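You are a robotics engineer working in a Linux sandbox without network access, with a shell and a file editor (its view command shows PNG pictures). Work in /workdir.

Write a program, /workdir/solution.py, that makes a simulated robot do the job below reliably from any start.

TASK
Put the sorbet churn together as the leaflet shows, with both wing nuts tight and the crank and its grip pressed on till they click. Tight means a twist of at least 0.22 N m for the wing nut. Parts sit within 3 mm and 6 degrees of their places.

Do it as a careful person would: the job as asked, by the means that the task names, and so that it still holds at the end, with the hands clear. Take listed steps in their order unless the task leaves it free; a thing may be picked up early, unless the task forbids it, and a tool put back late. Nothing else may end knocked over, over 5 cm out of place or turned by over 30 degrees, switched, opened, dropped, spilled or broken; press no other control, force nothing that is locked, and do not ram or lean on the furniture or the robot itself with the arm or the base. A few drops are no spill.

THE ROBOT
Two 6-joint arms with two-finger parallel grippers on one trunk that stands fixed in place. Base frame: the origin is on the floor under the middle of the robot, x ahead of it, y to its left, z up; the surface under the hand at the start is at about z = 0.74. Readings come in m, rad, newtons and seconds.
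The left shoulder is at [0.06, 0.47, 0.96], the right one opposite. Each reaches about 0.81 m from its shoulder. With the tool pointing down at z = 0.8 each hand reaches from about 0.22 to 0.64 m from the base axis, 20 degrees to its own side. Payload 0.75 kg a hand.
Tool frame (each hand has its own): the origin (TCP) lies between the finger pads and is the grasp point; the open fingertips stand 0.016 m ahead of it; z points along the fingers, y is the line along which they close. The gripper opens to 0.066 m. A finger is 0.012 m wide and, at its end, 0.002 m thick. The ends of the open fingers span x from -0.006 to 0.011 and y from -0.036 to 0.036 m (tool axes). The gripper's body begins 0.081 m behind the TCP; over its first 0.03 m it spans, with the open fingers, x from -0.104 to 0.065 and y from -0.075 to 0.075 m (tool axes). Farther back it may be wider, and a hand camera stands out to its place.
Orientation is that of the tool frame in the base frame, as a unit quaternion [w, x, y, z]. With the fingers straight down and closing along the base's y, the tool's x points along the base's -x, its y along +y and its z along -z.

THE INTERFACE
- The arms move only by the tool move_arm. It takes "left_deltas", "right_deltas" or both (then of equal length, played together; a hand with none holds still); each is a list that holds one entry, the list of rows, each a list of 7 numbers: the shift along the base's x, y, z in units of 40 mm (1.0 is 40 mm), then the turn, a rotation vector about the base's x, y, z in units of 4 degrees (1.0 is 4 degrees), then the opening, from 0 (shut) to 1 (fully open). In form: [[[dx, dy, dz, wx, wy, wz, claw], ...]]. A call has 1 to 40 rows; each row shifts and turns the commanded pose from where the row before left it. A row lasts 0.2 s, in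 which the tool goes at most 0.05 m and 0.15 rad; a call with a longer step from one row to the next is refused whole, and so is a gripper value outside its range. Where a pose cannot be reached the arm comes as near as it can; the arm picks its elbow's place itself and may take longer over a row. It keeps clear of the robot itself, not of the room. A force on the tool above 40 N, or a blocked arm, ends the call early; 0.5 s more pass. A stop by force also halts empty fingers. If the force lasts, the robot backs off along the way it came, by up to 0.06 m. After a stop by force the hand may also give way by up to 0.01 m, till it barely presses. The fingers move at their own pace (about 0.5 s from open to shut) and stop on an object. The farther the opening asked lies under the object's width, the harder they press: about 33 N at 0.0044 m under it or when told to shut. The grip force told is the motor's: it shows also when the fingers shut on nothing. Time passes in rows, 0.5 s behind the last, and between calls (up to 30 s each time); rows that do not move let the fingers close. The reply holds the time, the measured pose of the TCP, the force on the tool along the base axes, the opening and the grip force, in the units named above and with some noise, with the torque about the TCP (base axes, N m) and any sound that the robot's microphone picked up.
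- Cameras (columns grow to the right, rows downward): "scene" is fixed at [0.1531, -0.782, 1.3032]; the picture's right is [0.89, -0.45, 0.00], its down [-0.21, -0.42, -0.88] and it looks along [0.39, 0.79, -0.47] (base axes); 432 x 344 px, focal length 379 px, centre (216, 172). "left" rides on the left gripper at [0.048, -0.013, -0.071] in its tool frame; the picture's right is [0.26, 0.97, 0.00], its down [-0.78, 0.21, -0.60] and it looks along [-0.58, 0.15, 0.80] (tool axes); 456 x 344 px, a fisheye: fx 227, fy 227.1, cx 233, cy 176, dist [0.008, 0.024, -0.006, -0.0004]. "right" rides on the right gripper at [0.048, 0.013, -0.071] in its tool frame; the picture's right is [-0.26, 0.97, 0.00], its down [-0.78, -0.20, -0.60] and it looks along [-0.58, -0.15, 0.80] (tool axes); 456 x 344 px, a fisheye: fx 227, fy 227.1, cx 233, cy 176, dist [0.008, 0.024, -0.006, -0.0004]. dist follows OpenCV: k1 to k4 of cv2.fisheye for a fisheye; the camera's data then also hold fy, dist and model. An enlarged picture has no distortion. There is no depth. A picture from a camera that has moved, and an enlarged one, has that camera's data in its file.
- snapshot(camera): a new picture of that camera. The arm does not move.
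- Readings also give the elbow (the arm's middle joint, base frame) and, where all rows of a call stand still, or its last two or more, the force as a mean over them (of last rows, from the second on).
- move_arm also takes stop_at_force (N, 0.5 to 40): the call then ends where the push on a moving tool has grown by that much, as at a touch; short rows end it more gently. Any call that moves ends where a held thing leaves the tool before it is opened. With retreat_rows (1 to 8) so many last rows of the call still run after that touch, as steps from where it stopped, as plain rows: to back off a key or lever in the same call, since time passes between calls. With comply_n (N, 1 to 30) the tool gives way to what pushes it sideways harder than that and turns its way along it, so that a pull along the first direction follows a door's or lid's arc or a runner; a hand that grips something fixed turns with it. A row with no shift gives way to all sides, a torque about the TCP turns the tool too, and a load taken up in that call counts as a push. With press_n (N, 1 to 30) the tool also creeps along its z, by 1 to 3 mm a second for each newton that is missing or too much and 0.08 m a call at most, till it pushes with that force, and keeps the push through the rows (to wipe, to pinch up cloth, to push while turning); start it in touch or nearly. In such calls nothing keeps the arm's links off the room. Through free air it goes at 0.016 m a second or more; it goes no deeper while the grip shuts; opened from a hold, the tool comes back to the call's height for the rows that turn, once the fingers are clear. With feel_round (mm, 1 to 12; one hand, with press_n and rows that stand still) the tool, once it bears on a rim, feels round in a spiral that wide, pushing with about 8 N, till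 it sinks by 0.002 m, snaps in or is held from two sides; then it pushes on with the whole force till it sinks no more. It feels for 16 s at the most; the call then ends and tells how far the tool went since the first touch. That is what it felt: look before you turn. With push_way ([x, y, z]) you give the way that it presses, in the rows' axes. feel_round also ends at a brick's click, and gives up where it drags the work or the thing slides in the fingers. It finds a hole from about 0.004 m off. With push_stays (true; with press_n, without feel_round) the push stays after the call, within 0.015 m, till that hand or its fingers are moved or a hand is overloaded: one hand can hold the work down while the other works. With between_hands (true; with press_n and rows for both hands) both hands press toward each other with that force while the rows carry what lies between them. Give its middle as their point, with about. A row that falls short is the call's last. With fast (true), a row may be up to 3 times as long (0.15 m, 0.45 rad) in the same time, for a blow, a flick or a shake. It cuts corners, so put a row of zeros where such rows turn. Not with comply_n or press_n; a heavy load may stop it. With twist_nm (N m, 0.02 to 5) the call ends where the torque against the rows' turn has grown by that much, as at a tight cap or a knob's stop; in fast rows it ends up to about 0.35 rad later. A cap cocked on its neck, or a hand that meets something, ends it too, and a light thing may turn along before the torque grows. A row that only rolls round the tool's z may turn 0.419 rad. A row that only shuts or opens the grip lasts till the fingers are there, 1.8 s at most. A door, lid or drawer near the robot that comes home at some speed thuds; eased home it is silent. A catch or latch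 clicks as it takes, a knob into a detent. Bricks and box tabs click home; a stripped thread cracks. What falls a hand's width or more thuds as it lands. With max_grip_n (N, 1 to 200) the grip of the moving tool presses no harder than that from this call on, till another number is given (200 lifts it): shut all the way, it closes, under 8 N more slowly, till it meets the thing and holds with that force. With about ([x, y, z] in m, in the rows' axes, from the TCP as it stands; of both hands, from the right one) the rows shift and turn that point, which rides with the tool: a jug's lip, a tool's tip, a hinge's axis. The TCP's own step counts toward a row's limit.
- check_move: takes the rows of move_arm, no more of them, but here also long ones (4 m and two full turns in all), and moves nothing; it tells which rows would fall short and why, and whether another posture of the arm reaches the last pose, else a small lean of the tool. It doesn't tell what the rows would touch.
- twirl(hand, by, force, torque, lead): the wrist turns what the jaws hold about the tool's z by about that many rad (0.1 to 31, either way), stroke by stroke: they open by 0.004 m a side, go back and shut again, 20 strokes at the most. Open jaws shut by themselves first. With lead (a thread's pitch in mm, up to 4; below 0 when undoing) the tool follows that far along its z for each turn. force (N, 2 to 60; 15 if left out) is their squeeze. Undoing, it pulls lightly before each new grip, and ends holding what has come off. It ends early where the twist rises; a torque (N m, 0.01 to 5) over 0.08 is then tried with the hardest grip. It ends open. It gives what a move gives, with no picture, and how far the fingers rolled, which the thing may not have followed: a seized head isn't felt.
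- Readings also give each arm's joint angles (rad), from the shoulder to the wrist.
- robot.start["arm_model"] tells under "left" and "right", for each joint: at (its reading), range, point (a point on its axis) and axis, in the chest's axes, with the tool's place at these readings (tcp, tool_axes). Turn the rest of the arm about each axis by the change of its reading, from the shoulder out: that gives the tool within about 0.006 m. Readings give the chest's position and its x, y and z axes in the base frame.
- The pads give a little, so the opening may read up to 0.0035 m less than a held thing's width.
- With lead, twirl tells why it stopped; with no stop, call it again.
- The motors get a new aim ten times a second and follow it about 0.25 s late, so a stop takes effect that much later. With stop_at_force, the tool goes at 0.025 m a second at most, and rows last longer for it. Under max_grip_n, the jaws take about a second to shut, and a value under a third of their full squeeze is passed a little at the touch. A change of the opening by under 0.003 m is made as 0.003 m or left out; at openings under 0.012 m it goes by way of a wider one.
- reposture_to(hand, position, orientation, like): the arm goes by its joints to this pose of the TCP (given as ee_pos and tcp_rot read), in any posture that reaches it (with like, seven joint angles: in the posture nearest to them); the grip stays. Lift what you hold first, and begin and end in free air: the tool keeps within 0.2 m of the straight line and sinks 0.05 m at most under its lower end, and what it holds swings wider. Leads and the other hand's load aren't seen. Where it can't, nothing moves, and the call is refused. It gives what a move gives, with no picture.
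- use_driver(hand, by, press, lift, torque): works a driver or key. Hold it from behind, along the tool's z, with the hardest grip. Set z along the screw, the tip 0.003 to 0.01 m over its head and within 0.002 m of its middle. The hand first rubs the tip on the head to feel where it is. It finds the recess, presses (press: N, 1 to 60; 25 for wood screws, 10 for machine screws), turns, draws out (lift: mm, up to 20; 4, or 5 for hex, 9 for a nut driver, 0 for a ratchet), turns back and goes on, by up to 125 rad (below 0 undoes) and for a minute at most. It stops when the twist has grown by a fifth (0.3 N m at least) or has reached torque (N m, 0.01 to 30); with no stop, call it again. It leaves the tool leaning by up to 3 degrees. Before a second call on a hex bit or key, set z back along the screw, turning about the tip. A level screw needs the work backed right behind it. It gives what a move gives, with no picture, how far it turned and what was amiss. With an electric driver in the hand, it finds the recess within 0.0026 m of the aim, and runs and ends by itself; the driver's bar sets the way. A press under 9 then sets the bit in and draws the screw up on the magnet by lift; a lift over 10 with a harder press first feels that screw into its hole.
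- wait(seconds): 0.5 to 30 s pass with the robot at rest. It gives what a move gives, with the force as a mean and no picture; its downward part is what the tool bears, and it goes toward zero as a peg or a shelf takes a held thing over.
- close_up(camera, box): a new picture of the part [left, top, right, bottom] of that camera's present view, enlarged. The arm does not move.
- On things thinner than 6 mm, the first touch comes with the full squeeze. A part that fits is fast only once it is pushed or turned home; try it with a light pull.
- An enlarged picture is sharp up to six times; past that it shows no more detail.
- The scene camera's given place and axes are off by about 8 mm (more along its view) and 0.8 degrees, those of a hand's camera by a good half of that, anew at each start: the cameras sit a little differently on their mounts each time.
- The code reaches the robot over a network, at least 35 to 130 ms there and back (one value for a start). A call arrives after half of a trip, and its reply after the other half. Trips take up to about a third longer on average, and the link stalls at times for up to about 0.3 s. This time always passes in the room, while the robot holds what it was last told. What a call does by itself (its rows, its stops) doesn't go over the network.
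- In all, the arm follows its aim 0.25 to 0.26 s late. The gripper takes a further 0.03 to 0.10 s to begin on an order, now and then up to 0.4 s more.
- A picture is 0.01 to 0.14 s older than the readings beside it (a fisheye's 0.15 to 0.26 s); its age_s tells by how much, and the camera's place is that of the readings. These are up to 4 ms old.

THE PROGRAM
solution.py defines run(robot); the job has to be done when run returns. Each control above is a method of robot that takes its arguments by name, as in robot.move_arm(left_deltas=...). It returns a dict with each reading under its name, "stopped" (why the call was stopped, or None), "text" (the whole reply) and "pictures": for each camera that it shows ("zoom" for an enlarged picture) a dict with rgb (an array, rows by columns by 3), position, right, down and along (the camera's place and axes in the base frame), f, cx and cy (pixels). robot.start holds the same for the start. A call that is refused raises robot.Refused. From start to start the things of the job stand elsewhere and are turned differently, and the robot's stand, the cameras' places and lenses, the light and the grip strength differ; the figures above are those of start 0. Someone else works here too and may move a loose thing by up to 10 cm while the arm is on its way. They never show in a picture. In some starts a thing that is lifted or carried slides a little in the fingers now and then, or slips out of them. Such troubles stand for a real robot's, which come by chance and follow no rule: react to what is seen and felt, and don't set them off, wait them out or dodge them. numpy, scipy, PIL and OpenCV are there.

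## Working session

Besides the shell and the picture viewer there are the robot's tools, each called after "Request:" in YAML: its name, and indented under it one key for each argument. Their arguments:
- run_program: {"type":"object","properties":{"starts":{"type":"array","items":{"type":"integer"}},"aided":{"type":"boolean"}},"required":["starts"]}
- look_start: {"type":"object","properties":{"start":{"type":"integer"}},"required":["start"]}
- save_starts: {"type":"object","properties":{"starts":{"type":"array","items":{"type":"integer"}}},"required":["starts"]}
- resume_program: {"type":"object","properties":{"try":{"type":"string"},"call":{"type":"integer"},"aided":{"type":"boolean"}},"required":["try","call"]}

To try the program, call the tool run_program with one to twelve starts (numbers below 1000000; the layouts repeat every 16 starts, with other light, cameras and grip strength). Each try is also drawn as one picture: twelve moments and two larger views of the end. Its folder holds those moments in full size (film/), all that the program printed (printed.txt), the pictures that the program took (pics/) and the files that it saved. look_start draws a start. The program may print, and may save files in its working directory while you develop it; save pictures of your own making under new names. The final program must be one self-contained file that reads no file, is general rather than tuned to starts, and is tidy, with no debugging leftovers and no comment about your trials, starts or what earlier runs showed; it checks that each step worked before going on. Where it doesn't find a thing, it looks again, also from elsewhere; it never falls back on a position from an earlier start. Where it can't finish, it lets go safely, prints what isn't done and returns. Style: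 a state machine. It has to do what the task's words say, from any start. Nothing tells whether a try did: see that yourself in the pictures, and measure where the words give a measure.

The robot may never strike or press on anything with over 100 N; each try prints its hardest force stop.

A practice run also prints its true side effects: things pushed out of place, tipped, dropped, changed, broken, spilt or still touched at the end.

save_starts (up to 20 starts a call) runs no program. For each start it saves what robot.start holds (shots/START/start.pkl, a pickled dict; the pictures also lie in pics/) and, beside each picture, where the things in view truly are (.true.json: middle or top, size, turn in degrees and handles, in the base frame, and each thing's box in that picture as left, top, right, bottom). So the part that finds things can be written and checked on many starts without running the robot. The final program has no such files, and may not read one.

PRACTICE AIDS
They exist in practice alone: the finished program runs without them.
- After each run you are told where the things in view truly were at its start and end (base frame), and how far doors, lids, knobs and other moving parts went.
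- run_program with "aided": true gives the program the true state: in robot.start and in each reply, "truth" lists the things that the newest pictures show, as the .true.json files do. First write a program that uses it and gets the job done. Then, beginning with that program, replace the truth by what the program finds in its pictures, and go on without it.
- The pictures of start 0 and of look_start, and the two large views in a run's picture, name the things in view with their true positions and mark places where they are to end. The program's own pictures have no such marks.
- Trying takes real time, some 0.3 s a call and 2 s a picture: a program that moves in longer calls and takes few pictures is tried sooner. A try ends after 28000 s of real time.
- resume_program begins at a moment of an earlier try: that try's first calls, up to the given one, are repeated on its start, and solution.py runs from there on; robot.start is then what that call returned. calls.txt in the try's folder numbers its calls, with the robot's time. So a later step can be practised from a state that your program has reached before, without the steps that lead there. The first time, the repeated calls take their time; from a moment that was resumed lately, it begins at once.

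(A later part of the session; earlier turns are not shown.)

```bash
cd /workdir; ls; wc -l src/*.py dev/*; cat build.py; cat src/a_geometry.py src/b_shapes.py
```

```text
build.py
dev
mont.py
pics
resume.txt
runs
shots
solution.py
src
start0
v
    142 src/a_geometry.py
    267 src/b_shapes.py
    310 src/c_vision.py
    151 src/d_arm.py
    206 src/e_plan.py
    229 src/f_bench.py
    201 src/g_hands.py
    155 src/h_churn.py
     84 src/i_job.py
      0 dev/__pycache__
     79 dev/ba.py
      8 dev/ba0.pkl
     11 dev/ba1.pkl
      6 dev/cal_008_start13.pkl
      3 dev/cal_008_start15.pkl
      3 dev/cal_008_start5.pkl
     23 dev/cfg.py
     17 dev/dv.py
      7 dev/e1.py
     16 dev/e2.py
     20 dev/e3.py
      6 dev/ed.py
     54 dev/exp.py
     66 dev/hook.py
     44 dev/kin.py
     26 dev/lay.py
      3 dev/lg.sh
     45 dev/models.py
     30 dev/off.py
   1745 dev/prog.py
     13 dev/show.py
     60 dev/sim.py
      2 dev/simall.sh
     37 dev/t1.py
     41 dev/t10.py
     20 dev/t11.py
     14 dev/t2.py
     11 dev/t20.py
      9 dev/t21.py
     19 dev/t22.py
     13 dev/t23.py
     10 dev/t24.py
     10 dev/t25.py
     18 dev/t26.py
     15 dev/t27.py
     16 dev/t28.py
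     30 dev/t3.py
     19 dev/t4.py
      9 dev/t5.py
     16 dev/t6.py
     17 dev/t7.py
     35 dev/t8.py
      8 dev/t9.py
     19 dev/tune.py
    241 dev/vis.py
   4659 total
import glob,sys
s=''.join(open(f).read() for f in sorted(glob.glob('/workdir/src/*.py')))
open('/workdir/dev/prog.py','w').write(s)
if len(sys.argv)>1:
    open('/workdir/solution.py','w').write(s+('' if sys.argv[1]=='final' else '\n\n'+open('/workdir/dev/'+sys.argv[1]+'.py').read()))
print(s.count('\n'),'lines')
"""Puts the sorbet churn together.

The hand cameras first calibrate the arms on the tub and find the parts. The tub is drawn to where the right hand
can stand upright over both studs. Then each part is picked up, measured in the fingers, lined up by sight, set in
its place and checked. `Job` at the end of the file is the state machine; lengths are metres unless marked mm.
"""
import collections
import itertools

import cv2
import numpy as np
from scipy.linalg import block_diag
from scipy.optimize import least_squares
from scipy.spatial import ConvexHull
from scipy.spatial.transform import Rotation

cv2.setNumThreads(1)
MM, DEG = 1e-3, np.pi / 180
TABLE = .74
UP = np.array([0., 0., 1.])
HANDS = ('right', 'left')


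class Trouble(Exception):
    """A step that did not work as it should."""


# ---------------------------------------------------------------------------------------------------- geometry

def norm(v):
    return np.linalg.norm(v, axis=-1)


def unit(v):
    return v / (norm(v)[..., None] + 1e-12)


def wrap(angle, period=2 * np.pi):
    return (angle + period / 2) % period - period / 2


def both(size):
    return -size, size


def frame(R=np.eye(3), p=(0, 0, 0)):
    R, p = np.asarray(R, float), np.asarray(p, float)
    M = np.zeros(np.broadcast_shapes(R.shape[:-2], p.shape[:-1]) + (4, 4))
    M[..., :3, :3], M[..., :3, 3], M[..., 3, 3] = R, p, 1
    return M


def shift(x=0., y=0., z=0.):
    return frame(p=np.stack(np.broadcast_arrays(x, y, z), -1))


def turn(axis, angle):
    """Frames turned about the x, y or z axis."""
    i, j = {'x': (1, 2), 'y': (2, 0), 'z': (0, 1)}[axis]
    M = np.tile(np.eye(4), np.shape(angle) + (1, 1))
    M[..., i, i] = M[..., j, j] = np.cos(angle)
    M[..., j, i], M[..., i, j] = np.sin(angle), -np.sin(angle)
    return M


def inv(M):
    R = np.swapaxes(M[..., :3, :3], -1, -2)
    return frame(R, -(R @ M[..., :3, 3:])[..., 0])


def move(M, points):
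    """The points carried by each of the frames."""
    points = np.asarray(points, float)
    offset = M[..., :3, 3] if points.ndim == 1 else M[..., None, :3, 3]
    return points @ np.swapaxes(M[..., :3, :3], -1, -2) + offset


def nudged(M, step):
    """M shifted by step[:3] and turned about its own origin by step[3:], both in the outer frame's axes."""
    return frame(Rotation.from_rotvec(step[3:]).as_matrix() @ M[:3, :3], M[:3, 3] + step[:3])


def offset(A, B):
    """The step that nudges A into B."""
    turned = Rotation.from_matrix(B[..., :3, :3] @ np.swapaxes(A[..., :3, :3], -1, -2))
    return np.concatenate([B[..., :3, 3] - A[..., :3, 3], turned.as_rotvec()], -1)


def raised(M, height):
    return shift(z=height) @ M


def backed(tool, length):
    return tool @ shift(z=-length)


def heading(v):
    return np.arctan2(v[..., 1], v[..., 0])


def slant(v):
    """The angle between a direction and straight up."""
    return np.arccos(np.clip(unit(v)[..., 2], -1, 1))


# -------------------------------------------------------------------------------------------------- kinematics

SHOULDER = {'left': np.array([.06, .47, .96]), 'right': np.array([.06, -.47, .96])}
SIDE = {'left': -1, 'right': 1}
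ELBOW, FOREARM, WRIST = (.05955, .3), .3, .1998
Q_LOW = np.array([-2.9, -1.7, .55, -2.4, .3, -2.95])
Q_HIGH = np.array([2.9, 1.15, 2.95, 2.4, 2.05, 2.95])
DOWN = turn('y', np.pi)


def links(hand, q):
    """The frames of the upper arm, the forearm and the tool for joint angles q."""
    q, s = np.moveaxis(q, -1, 0), SIDE[hand]
    upper = frame(p=SHOULDER[hand]) @ turn('z', s * q[0]) @ turn('y', q[1])
    fore = upper @ shift(ELBOW[0], 0, ELBOW[1]) @ turn('y', q[2])
    wrist = fore @ shift(z=FOREARM) @ turn('z', s * q[3]) @ turn('y', q[4])
    return upper, fore, wrist @ turn('z', s * q[5]) @ shift(z=WRIST)


def forward(hand, q):
    return links(hand, q)[2]


def inverse(hand, M):
    """Joint angles for tool poses; a pose out of reach gives a stretched elbow, which `within` rejects."""
    w = M[..., :3, 3] - WRIST * M[..., :3, 2] - SHOULDER[hand]
    upper, bend = np.hypot(*ELBOW), np.arctan2(*ELBOW)
    e = np.arccos(np.clip((norm(w) ** 2 - upper ** 2 - FOREARM ** 2) / (2 * upper * FOREARM), -1, 1))
    lift = slant(w) - np.arctan2(FOREARM * np.sin(e), upper + FOREARM * np.cos(e))
    W = turn('y', -lift - e) @ turn('z', -heading(w)) @ M
    s = SIDE[hand]
    return np.stack([s * heading(w), lift - bend, e + bend, s * heading(W[..., 2]), slant(W[..., :3, 2]),
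                     s * np.arctan2(W[..., 2, 1], -W[..., 2, 0])], -1)


def within(q, spare=0.):
    return np.all((q > Q_LOW + spare) & (q < Q_HIGH - spare), -1)


# ------------------------------------------------------------------------------------------------------ shapes

COLOURS = ('blue', 'green', 'red', 'yellow', 'wood', 'pale', 'metal', 'dark')
SHARP = np.zeros((2, 3))


class Convex:
    """A convex piece: half-spaces, cut by a round wall about the z of its frame if it has a radius."""

    def __init__(self, planes, radius=None, pose=np.eye(4)):
        self.planes, self.radius, self.pose = np.array(planes, float), radius, pose
        self.lines, self.circles = [], []

    def span(self, eye, points, grow, widen):
        """Where the rays from eye to the points enter and leave the piece, as fractions of their length."""
        R, p = self.pose[:3, :3], self.pose[:3, 3]
        o, d = (eye - p) @ R, (points - eye) @ R
        rate = d @ self.planes[:, :3].T
        rate[rate == 0] = 1e-12
        t = (grow - self.planes[:, 3] - o @ self.planes[:, :3].T) / rate
        a, b = np.where(rate < 0, t, -9.).max(1), np.where(rate > 0, t, 9.).min(1)
        if self.radius:
            o, d = o[..., :2], d[:, :2] + 1e-9
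            A, B = (d * d).sum(1), (d * o).sum(1)
            disc = B * B - A * ((o * o).sum(-1) - (self.radius + widen) ** 2)
            root = np.sqrt(np.maximum(disc, 0))
            a, b = np.maximum(a, (-B - root) / A), np.where(disc > 0, np.minimum(b, (root - B) / A), -9.)
        return a, b


def hull(corners, pose=np.eye(4)):
    """The convex piece with these corners (mm). A blunt edge carries its faces' normals: it shows only in outline."""
    corners = np.array(corners, float) * MM
    faces = ConvexHull(corners)
    piece = Convex(np.unique(faces.equations.round(7), axis=0), None, pose)
    for i, triangle in enumerate(faces.simplices):
        for k, j in enumerate(faces.neighbors[i]):
            normals = faces.equations[[i, j], :3]
            if i < j and normals[0] @ normals[1] < .999:
                piece.lines.append((*corners[np.delete(triangle, k)], normals * (normals[0] @ normals[1] > .64)))
    return piece


def box(xs, ys, zs, pose=np.eye(4)):
    return hull(list(itertools.product(xs, ys, zs)), pose)


def rod(radius, bottom, top, x=0., rims=(True, True)):
    """An upright cylinder (mm); rims tells which of its two rims show as edges."""
    piece = Convex([(0, 0, -1, bottom * MM), (0, 0, 1, -top * MM)], radius * MM, shift(x * MM))
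    piece.circles = [z * MM for z, shows in zip((bottom, top), rims) if shows]
    return piece


def bore(radius, bottom, top, x=0.):
    """A hole of which only the upper rim shows."""
    return rod(radius, bottom, top, x, (False, True))


def ring(radius, z, angles):
    return [(radius * np.cos(a * DEG), radius * np.sin(a * DEG), z) for a in angles]


class Shape:
    """Solids, each (colour, body, holes...), with points along their edges."""

    def __init__(self, solids, step=MM):
        self.solids, self.walls, runs, faces = solids, [], [], []

        def spread(length):
            n = max(2, int(length / step))
            return (np.arange(n) + .5) / n

        for colour, body, *holes in solids:
            for piece in (body, *holes):
                own = [(a + np.outer(.04 + .92 * spread(norm(b - a)), b - a), unit(b - a), normals)
                       for a, b, normals in piece.lines]
                for z in piece.circles:
                    a = 2 * np.pi * spread(2 * np.pi * piece.radius)
                    own.append((np.c_[piece.radius * np.cos(a), piece.radius * np.sin(a), z + 0 * a],
                                np.c_[-np.sin(a), np.cos(a), 0 * a], SHARP))
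                for p, d, normals in own:
                    faces += [normals @ piece.pose[:3, :3].T] * len(p)
                    runs.append((move(piece.pose, p), np.broadcast_to(d, p.shape) @ piece.pose[:3, :3].T,
                                 np.full(len(p), COLOURS.index(colour)), np.full(len(p), len(runs))))
            if body.radius:
                bottom, top = body.planes[0, 3], -body.planes[1, 3]
                self.walls.append((body, bottom + (top - bottom) * spread(top - bottom), COLOURS.index(colour)))
        self.fixed = [np.concatenate(column) for column in zip(*runs)]
        self.points, self.faces = self.fixed[0], np.array(faces)
        self.middle = (self.points.min(0) + self.points.max(0)) / 2
        self.radius = norm(self.points - self.middle).max() + 2 * MM

    def edges(self, eye):
        """Edge points, directions, colours and edge numbers as seen from eye, with the outlines of round walls."""
        shown = (self.faces * (eye - self.points)[:, None]).sum(-1).prod(-1) <= 0
        runs = [[column[shown] for column in self.fixed]]
        for body, z, colour in self.walls:
            o = move(inv(body.pose), eye)
            half = np.arccos(min(1., body.radius / (norm(o[:2]) + 1e-9)))
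            for a in heading(o) + np.array(both(half)) if half > .2 else ():
                points = move(body.pose @ turn('z', a), np.c_[body.radius + 0 * z, 0 * z, z])
                runs.append((points, np.tile(body.pose[:3, 2], (len(z), 1)), np.full(len(z), colour),
                             np.full(len(z), self.fixed[3][-1] + len(runs))))
        return [np.concatenate(column) for column in zip(*runs)]

    def strike(self, eye, points, grow=-.15 * MM):
        """How far along each ray from eye to a point the shape begins (1: it does not), and its colour there."""
        first, colours = np.ones(len(points)), np.full(len(points), -1)
        eye = np.broadcast_to(eye, points.shape)
        d = points - eye
        t = np.clip((d * (self.middle - eye)).sum(1) / (d * d).sum(1), 0, 1)
        near = np.flatnonzero(norm(eye + t[:, None] * d - self.middle) < self.radius + max(grow, 0))
        eye, points = eye[near], points[near]
        for colour, body, *holes in self.solids if len(near) else ():
            a, b = body.span(eye, points, grow, grow)
            a = np.maximum(a, 0)
            for hole in holes:
                into, out = hole.span(eye, points, abs(grow) + 1e-6, 1e-6 - grow)
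                a = np.where((into <= a) & (out > a), out, a)
            hit = (a < b) & (a < first[near])
            first[near[hit]], colours[near[hit]] = a[hit], COLOURS.index(colour)
        return first, colours

    def hides(self, pose, eye, points, grow=-.15 * MM):
        """Which of the points the shape hides from the eye when it stands at pose."""
        back = inv(pose)
        return self.strike(move(back, eye), move(back, points), grow)[0] < 1

    def from_above(self, pose, step):
        """The points where upright rays on a grid meet the shape, and its colours there."""
        points = move(pose, self.points)
        low, high = points.min(0) - MM, points.max(0) + MM
        x, y = np.meshgrid(*[np.arange(low[k] + .6 * step, high[k], step) for k in range(2)])
        top, bottom = (np.c_[x.ravel(), y.ravel(), np.full(x.size, z)] for z in (high[2], low[2]))
        t, colours = self.strike(move(inv(pose), top), move(inv(pose), bottom), 0)
        return (top + t[:, None] * (bottom - top))[t < 1], colours[t < 1]


def tub_shape():
    inside = rod(86, 18, 140, rims=(False, False))
    return Shape([('wood', rod(97, 0, 140), bore(86, 18, 140)),
                  ('wood', rod(97.7, 19, 36), inside), ('wood', rod(97.7, 105, 122), inside)]
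                 + [('green', box((k * 97.5, k * 125.4), both(13), (100, 170))) for k in both(1)]
                 + [('metal', bore(3.8, 170, 198, k * STUD / MM)) for k in both(1)]
                 + [('wood', box((54, 86), both(3), (18, 121), turn('z', k * np.pi / 2))) for k in range(4)], 2 * MM)


def pack_shape():
    facets = np.linspace(-34.4, 34.4, 5)
    body = hull([p for z in (0, 115) for p in ring(84.4, z, facets) + ring(58.2, z, both(34.4))], shift(-CAP))
    body.lines = [(a, b, normals) for a, b, normals in body.lines if min(a[0], b[0]) > .05 or a[1] * b[1] > 0]
    hollow = rod(58.2, 0, 115, -CAP / MM, (False, False))
    for z in (0, 115):
        arc = np.array(ring(58.2, z, facets)) * MM
        body.lines += [(a, b, SHARP) for a, b in zip(arc, arc[1:])]
    return Shape([('blue', body, hollow), ('pale', rod(10.5, 115, 148))])


def nut_shape():
    wing = ((6.8, 3.8), (20.5, 9), (20.5, 22), (6.8, 17.3))
    return Shape([('metal', rod(10, 0, 16.2), bore(4.2, 0, 16.2))]
                 + [('metal', hull([(k * x, y, z) for y in both(2.7) for x, z in wing])) for k in both(1)])


def grip_shape():
    levels = [ring(r, z, np.arange(22.5, 360, 45)) for r, z in ((12.2, 0), (12.2, 28), (14.5, 41), (13.4, 50), (6.8, 55))]
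    stem, head = hull(sum(levels[:2], [])), hull(sum(levels[1:], []))
    for piece in (stem, head):
        piece.lines = [line for line in piece.lines if not np.allclose((line[0][2], line[1][2]), 28 * MM)]
    return Shape([('wood', stem, rod(4.2, 0, 28, rims=(True, False))), ('wood', head)])


def dasher_shape():
    return Shape([('metal', rod(4.5, 0, 8)), ('metal', rod(6.5, 8, 180)), ('metal', box(both(4.6), both(4.6), (180, 198)))]
                 + [('pale', box((k * 29.2, k * 39.4), both(3), (12.5, 105))) for k in both(1)]
                 + [('pale', box(both(29.2), both(3), (z - 5.5, z + 5.5))) for z in (22, 60, 98)])


STUD, CAP, PIN = .112, .071, .072
SHAPES = {
    'tub': tub_shape(), 'pack': pack_shape(), 'nut': nut_shape(), 'grip': grip_shape(), 'dasher': dasher_shape(),
    'can': Shape([('metal', rod(45, 0, 128), bore(42.2, 4, 128)), ('metal', bore(9.2, 4, 14), bore(6, 4, 14))]),
    'lid': Shape([('metal', rod(41, 0, 8, rims=(True, False)), rod(7.4, 0, 30, rims=(True, False))),
                  ('metal', rod(47, 8, 12), rod(7.4, 0, 30, rims=(False, False))),
                  ('metal', rod(15, 12, 30), bore(7.4, 0, 30))]),
    'bridge': Shape([('green', box(both(128), both(18), (0, 12)), rod(11, 0, 12),
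                      *[rod(4.5, 0, 12, k * STUD / MM) for k in both(1)])]
                    + [('green', box((k * 34.5, k * 77.5), both(3.4), (12, 18))) for k in both(1)]),
    'bush': Shape([('yellow', rod(10, 0, 10, rims=(True, False)), rod(7.3, 0, 22, rims=(True, False))),
                   ('yellow', rod(16, 10, 22), bore(7.3, 0, 22))]),
    'crank': Shape([('red', box(both(13), both(13), (0, 18)), box(both(5.5), both(5.5), (0, 18))),
                    ('red', box((13, 81.5), both(7.3), (0, 9))), ('metal', rod(4, 9, 36, PIN / MM))]),
}


def finger_shape():
    tip, neck, base, root = ([(x, y, z) for x in xs for y in ys] for xs, ys, z in (
        ((-5.2, 6), (1, 3.2), 17), ((-20, 21), (6.5, 22), -38), ((-28, 33), (8, 25), -53), ((-24, 26), (8, 25), -80)))
    return Shape([('dark', hull(tip + neck)), ('dark', hull(neck + base + root))], 7 * MM)


FINGER, OPEN = finger_shape(), .066
BODY = Shape([('dark', box(both(22), both(75), (-105, -78))), ('dark', box((38, 65), both(24), (-90, -64))),
              ('dark', box((-104, 40), both(32), (-235, -84)))], 20 * MM)


def fingers(tool, gap):
    """The two fingers of a tool as (shape, pose)."""
    return [(FINGER, tool @ np.diag([1., k, 1, 1]) @ shift(y=gap / 2)) for k in both(1)]


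# ------------------------------------------------------------------------------------------------------- parts

def lying(shape, down):
    """The pose of a shape that rests, over the origin, on the face of its hull that is nearest to facing down."""
    normals = ConvexHull(shape.points).equations[:, :3]
    normal = normals[(normals @ unit(np.array(down, float))).argmax()]
    pose = frame(Rotation.align_vectors([-UP], [normal])[0].as_matrix())
    points = move(pose, shape.points)
    return shift(*-(points.min(0) + points.max(0))[:2] / 2, -points[:, 2].min()) @ pose


def pinches(point, width, azimuths, leans, reach=6):
    """Grasps as (tool in the part's frame, width) that close level on a point (mm), from above or leaning.

    The point lies `reach` mm ahead of the TCP. At azimuth 0 the fingers close along the part's y.
    """
    return [(frame(p=np.array(point) * MM) @ turn('z', a * DEG) @ turn('y', -lean * DEG) @ DOWN @ shift(z=-reach * MM),
             width * MM) for a in azimuths for lean in leans]


class Kind:
    """What parts of one sort share: shape, turns about z that leave it alike, ways to rest and grasps."""

    def __init__(self, name, symmetry, usual, other, grasps):
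        self.name, self.shape = name, SHAPES[name]
        self.alike = turn('z', np.arange(symmetry) * 2 * np.pi / symmetry)
        self.rests = [lying(self.shape, down) for down in usual + other]
        self.usual = self.rests[:len(usual)]
        self.grasps, self.widths = (np.array(column) for column in zip(*grasps))

    def yaws(self, rest):
        """The turns on the table under which a resting part looks different."""
        period = 360 / len(self.alike) if abs(rest[2, 2]) > .99 else 360
        return np.arange(0, period, min(15, .3 / self.shape.radius) if period > 15 else 15) * DEG


FOOT, HEAD, LEANS = (0, 0, -1), (0, 0, 1), range(-35, 51, 5)
KINDS = {kind.name: kind for kind in (
    Kind('tub', 2, [FOOT], [], [(turn('z', a * DEG) @ grasp, width) for a in (-55, -40, -25, -11, 11, 25, 40, 55)
                                for grasp, width in pinches((0, 91.5, 130), 11, (0, 180), range(-30, 51, 10), 8)]),
    Kind('can', 24, [FOOT], [(1, 0, 0), HEAD], pinches((0, 43.6, 116), 3, (0, 180), LEANS)),
    Kind('pack', 1, [FOOT], [(1, 0, 0), (-1, 0, 0)], pinches((0, 0, 138), 21, range(0, 360, 15), range(-40, 51, 10), 11)),
    Kind('dasher', 2, [(0, 1, 0)], [], pinches((0, 0, 160), 13, (90,), range(-60, 61, 5), 13.5)
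         + pinches((0, 0, 122), 13, (90,), (-90, -75, 75, 90), 12)),
    Kind('lid', 24, [FOOT], [HEAD], pinches((0, 0, 22), 30, (0,), LEANS, 9)),
    Kind('bridge', 2, [FOOT], [HEAD, (0, 1, 0)],
         [g for x in (0, -25, -50) for g in pinches((x, 0, 7), 36, (0,), LEANS, 12)]),
    Kind('bush', 24, [FOOT], [HEAD, (1, 0, -.5)], pinches((0, 0, 17), 32, (0,), LEANS, 12)),
    Kind('nut', 2, [FOOT], [(.4, 1, -.1), HEAD], pinches((0, 0, 10), 20, (0, -20, 20), LEANS, 10)
         + pinches((0, 0, 15), 41, (90,), LEANS, 10)),
    Kind('crank', 1, [FOOT, (0, 1, 0), (0, -1, 0)], [HEAD], pinches((0, 0, 10), 26, (0, 180), LEANS, 10)
         + pinches((PIN / MM, 0, 27), 8, (90, 270), range(-90, 91, 5), 12)),
    Kind('grip', 8, [(1, 0, -.05)], [FOOT], pinches((0, 0, 24), 22.5, (0,), range(-90, 91, 5), 9)))}wc: dev/__pycache__: Is a directory
```

```bash
cd /workdir; cat src/c_vision.py
```

```text
# ---------------------------------------------------------------------------------------------------- pictures

TABLE_TINT = np.array([.88, 1.02, 1.1])


def remap(image, uv):
    return cv2.remap(image, uv.astype(np.float32), None, cv2.INTER_LINEAR, borderMode=cv2.BORDER_REPLICATE)


def camera_pose(data):
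    return frame(Rotation.from_matrix(np.transpose([data['right'], data['down'], data['along']])).as_matrix(), data['position'])


def white_balance(data):
    """The gains that give the table, which fills most of the view ahead, its usual tint."""
    picture = Picture(data, 1)
    picture.pose = camera_pose(data)
    uv = picture.project(np.array(list(itertools.product(np.arange(.36, .7, .01), np.arange(-.42, .42, .01), [TABLE]))))
    colours = remap(picture.rgb, uv[picture.inside(uv)][None])[0].astype(float)
    colours = colours[(colours.max(1) > 70) & (colours.max(1) < 250)]
    tints, tint = colours / colours.mean(1, keepdims=True), TABLE_TINT
    for spread in (.3, .1, .1, .1):
        tint = np.median(np.r_[[tint], tints[norm(tints - tint) < spread]], 0)
    return TABLE_TINT / tint


class Picture:
    """One picture of a hand camera: its pose, that pose's covariance (slack) and the fingers in its view."""

    def __init__(self, data, gain):
        self.rgb = np.clip(data['rgb'] * gain, 0, 255).astype(np.uint8)
        self.f, self.lens = data['f'], data.get('dist')
        self.centre = np.array([data['cx'], data['cy']]) - .5
        self.size = np.array(self.rgb.shape[1::-1])
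        self.smooth = cv2.GaussianBlur(np.sqrt(self.rgb.astype(np.float32) * 255 + 400), (0, 0), .8)
        h, s, v = np.moveaxis(cv2.cvtColor(cv2.GaussianBlur(self.rgb, (0, 0), .7), cv2.COLOR_RGB2HSV), 2, 0)
        self.colours = np.array([(h > 94) & (h < 116) & (s > 100) & (v > 40), (h > 50) & (h < 90) & (s > 75) & (v > 20),
                                 ((h < 6) | (h > 170)) & (s > 90) & (v > 40), (h > 19) & (h < 40) & (s > 40) & (v > 50),
                                 (h > 5) & (h < 21) & (s > 60) & (v > 25), (s < 50) & (v > 130), s < 90, v < 85])
        self.pose, self.fingers, self.slack = np.eye(4), [], 1e-12 * np.eye(6)

    @property
    def eye(self):
        return self.pose[:3, 3]

    def anchor(self, pose, fit):
        """Corrects the camera's pose by the fit of a thing that is known to stand at pose."""
        change = pose @ inv(fit.pose)
        self.pose, self.fingers = change @ self.pose, [(shape, change @ finger) for shape, finger in self.fingers]
        self.slack = carried(fit.covariance, self.eye - pose[:3, 3])

    def project(self, points):
        c = (points - self.eye) @ self.pose[:3, :3]
        if self.lens is None:
            return self.centre + self.f * c[..., :2] / np.maximum(c[..., 2:], 1e-4)
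        angle = slant(c)
        angle = angle * np.polyval(np.r_[self.lens[::-1], 1], np.minimum(angle ** 2, 3))
        return self.centre + self.f * unit(c[..., :2]) * angle[..., None]

    def inside(self, uv, margin=3):
        shown = np.all((uv > margin) & (uv < self.size - 1 - margin), -1)
        return shown if self.lens is None else shown & (norm(uv - self.centre) < 1.03 * self.f)

    def shows(self, points, others=()):
        """Which points lie in the picture, hidden neither by the fingers nor by other things."""
        shown = self.inside(self.project(points))
        for things, grow in ((self.fingers, 1.2 * MM), (others, .3 * MM)):
            for shape, pose in things:
                shown[shown] = ~shape.hides(pose, self.eye, points[shown], grow)
        return shown

    def outline(self, shape, pose, others=(), most=500):
        """The shape's visible edge points: places, pixels, normals in the picture, colours and edge numbers."""
        eye = move(inv(pose), self.eye)
        own, direction, colour, edge = shape.edges(eye)
        points = move(pose, own)
        uv = self.project(points)
        along = (self.project(points + 1e-4 * direction @ pose[:3, :3].T) - uv) * 1e4
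        k = np.flatnonzero(self.inside(uv) & (norm(along) * norm(points - self.eye) > .2 * self.f))
        cell = (uv[k] // 4).astype(int)
        k = np.sort(k[np.unique((edge[k] * 1000 + cell[:, 0]) * 1000 + cell[:, 1], return_index=True)[1]])
        k = k[shape.strike(eye, own[k])[0] == 1]
        k = k[::1 + len(k) // most]
        k = k[self.shows(points[k], others)]
        return points[k], uv[k], unit(along[k])[:, ::-1] * (1, -1), colour[k], edge[k]

    def peaks(self, uv, normal, colour, reach):
        """Offsets and strengths of the picture's best edges along each normal, next to the right colour."""
        steps = np.arange(-reach - 3, reach + 4)
        line = uv[:, None] + steps[:, None] * normal[:, None]
        sides = [remap(self.smooth, line + k * normal[:, None, ::-1] * (1, -1)) for k in (-1.5, 0, 1.5)]
        mean = sum(sides) / 3
        rise = norm(mean[:, 3:-1] - mean[:, 1:-3]) / 2
        before, here, after = rise[:, :-2], rise[:, 1:-1], rise[:, 2:]
        across = norm(sides[2] - sides[0])[:, 3:-3] / 3
        clean = np.maximum(here - 1.5 * across - .7, 0) * ((here > before) & (here >= after))
        at = np.clip(line.round().astype(int), 0, self.size - 1)
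        match = self.colours[colour[:, None], at[..., 1], at[..., 0]]
        strength = clean / (clean + 5) * (.1 + .9 * (match[:, :-6] | match[:, 3:-3] | match[:, 6:]))
        where = steps[3:-3] + np.clip(.5 * (before - after) / np.minimum(before - 2 * here + after, -1e-6), -1, 1)
        best = np.argsort(-strength, 1)[:, :6]
        return np.take_along_axis(where, best, 1), np.take_along_axis(strength, best, 1)


def carried(covariance, way):
    """The covariance of a pose, told at a point that lies `way` from where it was told."""
    A = np.eye(6)
    A[:3, 3:] = np.cross(np.eye(3), way).T
    return A @ covariance @ A.T


def doubt(pose, spread, about=None):
    """The covariance of a pose that may be off by spread (three mm, three degrees) in the axes of a frame."""
    about = frame(p=pose[:3, 3]) if about is None else about
    A = np.kron(np.eye(2), about[:3, :3]) * np.multiply(spread, [MM] * 3 + [DEG] * 3)
    return carried(A @ A.T, pose[:3, 3] - about[:3, 3])


class Fit:
    """A shape's pose drawn onto the edges of pictures, from a guess with a covariance and from coarse to fine.

    Each picture may see the shape a little apart from that pose, as far as its slack allows.
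    """

    def __init__(self, shape, guess, covariance, pictures, others=(), coarse=3 * MM, fine=.25 * MM):
        self.pose, self.quality, self.count = guess, 0., 0
        prior = np.linalg.inv(block_diag(covariance, *[carried(p.slack, guess[:3, 3] - p.eye) for p in pictures]))
        apart, information = np.zeros((len(pictures), 6)), 0
        shares = np.c_[np.ones(len(pictures)), np.eye(len(pictures))]
        for blur in np.geomspace(coarse, fine, 2 + int(np.log2(coarse / fine))):
            rows = [(np.kron(shares[k], J), *rest) for k, picture in enumerate(pictures)
                    for J, *rest in self.rows(picture, shape, nudged(self.pose, apart[k]), others, blur)]
            if not rows:
                self.quality = 0.
                break
            J, where, strength, sigma, noise = (np.concatenate(column) for column in zip(*rows))
            step, back = np.zeros(len(prior)), prior @ np.r_[offset(self.pose, guess), -apart.ravel()]
            for _ in range(5):
                near = strength * np.exp(-.5 * ((where - (J @ step)[:, None]) / sigma[:, None]) ** 2)
                total = near.sum(1) + 1e-12
                trust = total / (total + .3)
                weighted = J.T * trust / noise
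                information = weighted @ J
                step = np.linalg.solve(information + prior, weighted @ ((near * where).sum(1) / total) + back)
            self.pose, self.quality, self.count = nudged(self.pose, step[:6]), trust.mean(), len(trust)
            apart += step[6:].reshape(-1, 6)
        self.covariance = np.linalg.inv(information + prior)[:6, :6]

    @staticmethod
    def rows(picture, shape, pose, others, blur):
        points, uv, normal, colour, edge = picture.outline(shape, pose, others)
        if len(points) < 8:
            return []
        scale = picture.f / norm(points - picture.eye)
        sigma = np.clip(blur * scale, .9, 30)
        slope = np.array([((picture.project(points + 1e-5 * e) - uv) * normal).sum(1) * 1e5 for e in np.eye(3)]).T
        noise = sigma ** 2 + np.minimum(np.bincount(edge)[edge], 30) * ((.12 * MM * scale) ** 2 + .02)
        return [(np.c_[slope, np.cross(points - pose[:3, 3], slope)],
                 *picture.peaks(uv, normal, colour, int(2.5 * np.median(sigma)) + 2), sigma, noise)]


# ------------------------------------------------------------------------------------------------------ search

class Chart:
    """Pictures laid out as top views of a piece of the table at any height, to slide templates over."""
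    STEP, LEVEL, COARSE = 2 * MM, 6 * MM, 4

    def __init__(self, pictures, low, high):
        self.pictures, self.layers, self.looks = pictures, {}, {}
        self.low = np.array(low, float)
        self.cells = np.ceil((high - self.low) / self.STEP / self.COARSE).astype(int) * self.COARSE
        axes = [self.low[k] + self.STEP * (np.arange(0, self.cells[k], self.COARSE) + (self.COARSE - 1) / 2) for k in range(2)]
        self.grid = np.stack(np.meshgrid(*axes, [TABLE], indexing='ij'), -1).reshape(len(axes[0]), -1, 3)

    def views(self, level):
        """Each picture with the pixels of the cells at a level, and how much it counts there."""
        points = self.grid + UP * level * self.LEVEL
        if level not in self.looks:
            self.looks[level] = [p.shows(points.reshape(-1, 3)).reshape(points.shape[:2]) for p in self.pictures]
        for picture, shown in zip(self.pictures, self.looks[level]):
            if shown.any():
                steep = np.maximum(unit(picture.eye - points)[..., 2], 0) ** 2
                weight = cv2.erode(np.float32(shown * steep), np.ones((2, 2)))
                yield picture, *(cv2.resize(np.float32(a), self.cells[::-1]) for a in (picture.project(points), weight))

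    def layer(self, level, channel):
        """The pictures' mean at a level: of a colour, or of the edges (channels -1, -2: their doubled angle)."""
        if (level, channel) not in self.layers:
            channels = (channel,) if channel >= 0 else (-1, -2)
            total, weights = np.zeros((len(channels), *self.cells), np.float32), np.full(self.cells, .05, np.float32)
            for picture, uv, weight in self.views(level):
                if channel >= 0:
                    total += weight * remap(np.float32(picture.colours[channel]), uv)
                else:
                    view = cv2.GaussianBlur(remap(picture.smooth, uv), (0, 0), .6)
                    gx, gy = (cv2.Sobel(view, -1, k, 1 - k) / 8 for k in range(2))
                    xx, yy, xy = (cv2.transform(a * b, np.ones((1, 3))) for a, b in ((gx, gx), (gy, gy), (gx, gy)))
                    total += np.array([xx - yy, 2 * xy]) * weight / (xx + yy + 40)
                weights += weight
            for c, values in zip(channels, total / weights):
                self.layers[level, c] = values
        return self.layers[level, channel]

    def template(self, shape, rest):
        """Points of a resting shape that show from above: level edges with their normals, and colours."""
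        eye = move(inv(rest), UP * 9)
        own, direction, _, _ = shape.edges(eye)
        points, direction = move(rest, own), direction @ rest[:3, :3].T
        k = np.flatnonzero((shape.strike(eye, own)[0] == 1) & (abs(direction[:, 2]) < .5))
        k = k[np.argsort(-points[k, 2].round(3), kind='stable')]
        angle = heading(direction) + np.pi / 2
        cells = np.c_[points[k, :2] // (1.2 * self.STEP), np.round(2 * angle[k] / np.pi) % 2]
        k = np.sort(k[np.unique(cells, axis=0, return_index=True)[1]])
        k = k[::1 + len(k) // 90]
        tops, colours = shape.from_above(rest, shape.radius / 14)
        bright = np.flatnonzero(colours < COLOURS.index('metal'))
        bright = bright[::1 + len(bright) // 40]
        return points[k], angle[k], tops[bright], colours[bright]

    def match(self, cells, yaw, edges, normals, tops, colours):
        """How well a template, turned by yaw, fits at each of the cells (flat indices)."""
        def under(points):
            steps = (move(turn('z', yaw), points) / (self.STEP, self.STEP, self.LEVEL)).round().astype(int)
            return [(level, cells + (i * self.cells[1] + j)) for i, j, level in steps]

        score = sum(np.float32(w) * self.layer(level, channel).take(at, mode='clip')
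                    for (level, at), a in zip(under(edges), 2 * (normals + yaw))
                    for channel, w in ((-1, np.cos(a)), (-2, np.sin(a)))) / len(edges)
        if len(tops):
            shares = (self.layer(level, c).take(at, mode='clip') for (level, at), c in zip(under(tops), colours))
            score = (score + .2) * (.2 + .8 * sum(shares) / len(tops))
        return score

    def places(self):
        return self.low + self.STEP * np.moveaxis(np.indices(self.cells), 0, -1)

    def find(self, shape, rest, yaws, count, allowed=True):
        """The best places of a resting shape, as (score, pose)."""
        template = self.template(shape, rest)
        sparse = [column[::1 + len(column) // n] for column, n in zip(template, (14, 14, 8, 8))]
        lattice = np.flatnonzero((np.indices(self.cells) % 2 == 0).all(0) & allowed)
        around = (np.arange(-1, 2)[:, None] * self.cells[1] + np.arange(-1, 2)).ravel()
        best, turned, found = np.full(self.cells, -9, np.float32), np.zeros(self.cells, np.float32), []
        for yaw in yaws if len(lattice) else ():
            likely = lattice[np.argsort(-self.match(lattice, yaw, *sparse))[:600]]
            cells = np.unique(likely[:, None] + around).clip(0, best.size - 1)
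            score = self.match(cells, yaw, *template)
            better = score > best.flat[cells]
            best.flat[cells[better]], turned.flat[cells[better]] = score[better], yaw
        while len(found) < count and best.max() > 0:
            cell = np.unravel_index(best.argmax(), best.shape)
            found.append((best[cell], shift(*self.low + self.STEP * np.array(cell), TABLE) @ turn('z', turned[cell]) @ rest))
            cv2.circle(best, (int(cell[1]), int(cell[0])), int(min(.6 * shape.radius, .025) / self.STEP), -9, -1)
        return found

    def front(self, nearest):
        """Where the table begins: the last long straight edge before the nearest thing that stands on it."""
        x, y = np.moveaxis(self.places(), -1, 0)
        strength = self.layer(0, -1)[:, abs(y[0]) < .45].mean(1) * (x[:, 0] < nearest) * (x[:, 0] > nearest - .09)
        edges = x[strength > max(.15, .7 * strength.max()), 0]
        return edges.max() if len(edges) else nearest

    def bare(self):
        """The cells where the pictures show the table itself."""
        votes = np.zeros(self.cells, np.float32)
        for picture, uv, weight in self.views(0):
            colour = cv2.blur(remap(picture.rgb, uv), (3, 3)).astype(np.float32)
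            bright = colour.mean(2) + 1
            tint = colour / bright[..., None] - TABLE_TINT
            like = (norm(tint) < .11) & (tint[..., 1] - tint[..., 0] > -.065) & (bright > 60)
            votes += weight * np.where(like, 1, -.25)
        return cv2.medianBlur(np.uint8(votes > .05), 7) > 0


# ------------------------------------------------------------------------------------------------- calibration

class Calibration:
    """How an arm's joints and its camera's mount differ from what the robot tells."""
    SPREAD = np.r_[np.array([1, 1, 1.2, 2.5, 2.5, 2.5]) * DEG, [3 * MM] * 3, [.5 * DEG] * 3]

    def __init__(self, hand, told_mount):
        self.hand, self.told_mount = hand, told_mount
        self.set(np.zeros(12))

    def set(self, errors):
        self.errors, self.mount = errors, nudged(self.told_mount, errors[6:])

    def true(self, read):
        """The true pose of the tool for a pose that is read."""
        return forward(self.hand, inverse(self.hand, read) + self.errors[:6])


def calibrate(sightings, tub):
    """Sets the arms' errors from each one's views of the tub: (read pose, tub in the camera's frame, whitening)."""
    stacked = {arm: [np.array(column) for column in zip(*views)] for arm, views in sightings.items() if views}

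    def apply(x):
        for k, arm in enumerate(stacked):
            arm.set(x[3 + 12 * k:15 + 12 * k] * Calibration.SPREAD)
        return nudged(tub, np.array([x[0], x[1], 0, 0, 0, 10 * x[2]]) * MM)

    def misfit(x):
        pose = apply(x)
        return np.concatenate([(whiten @ offset(seen, inv(arm.true(read) @ arm.mount) @ pose)[..., None]).ravel()
                               for arm, (read, seen, whiten) in stacked.items()] + [x[3:]])

    start = np.concatenate([np.zeros(3)] + [arm.errors / Calibration.SPREAD for arm in stacked])
    return apply(least_squares(misfit, start, loss='soft_l1', f_scale=2, max_nfev=12).x)
```

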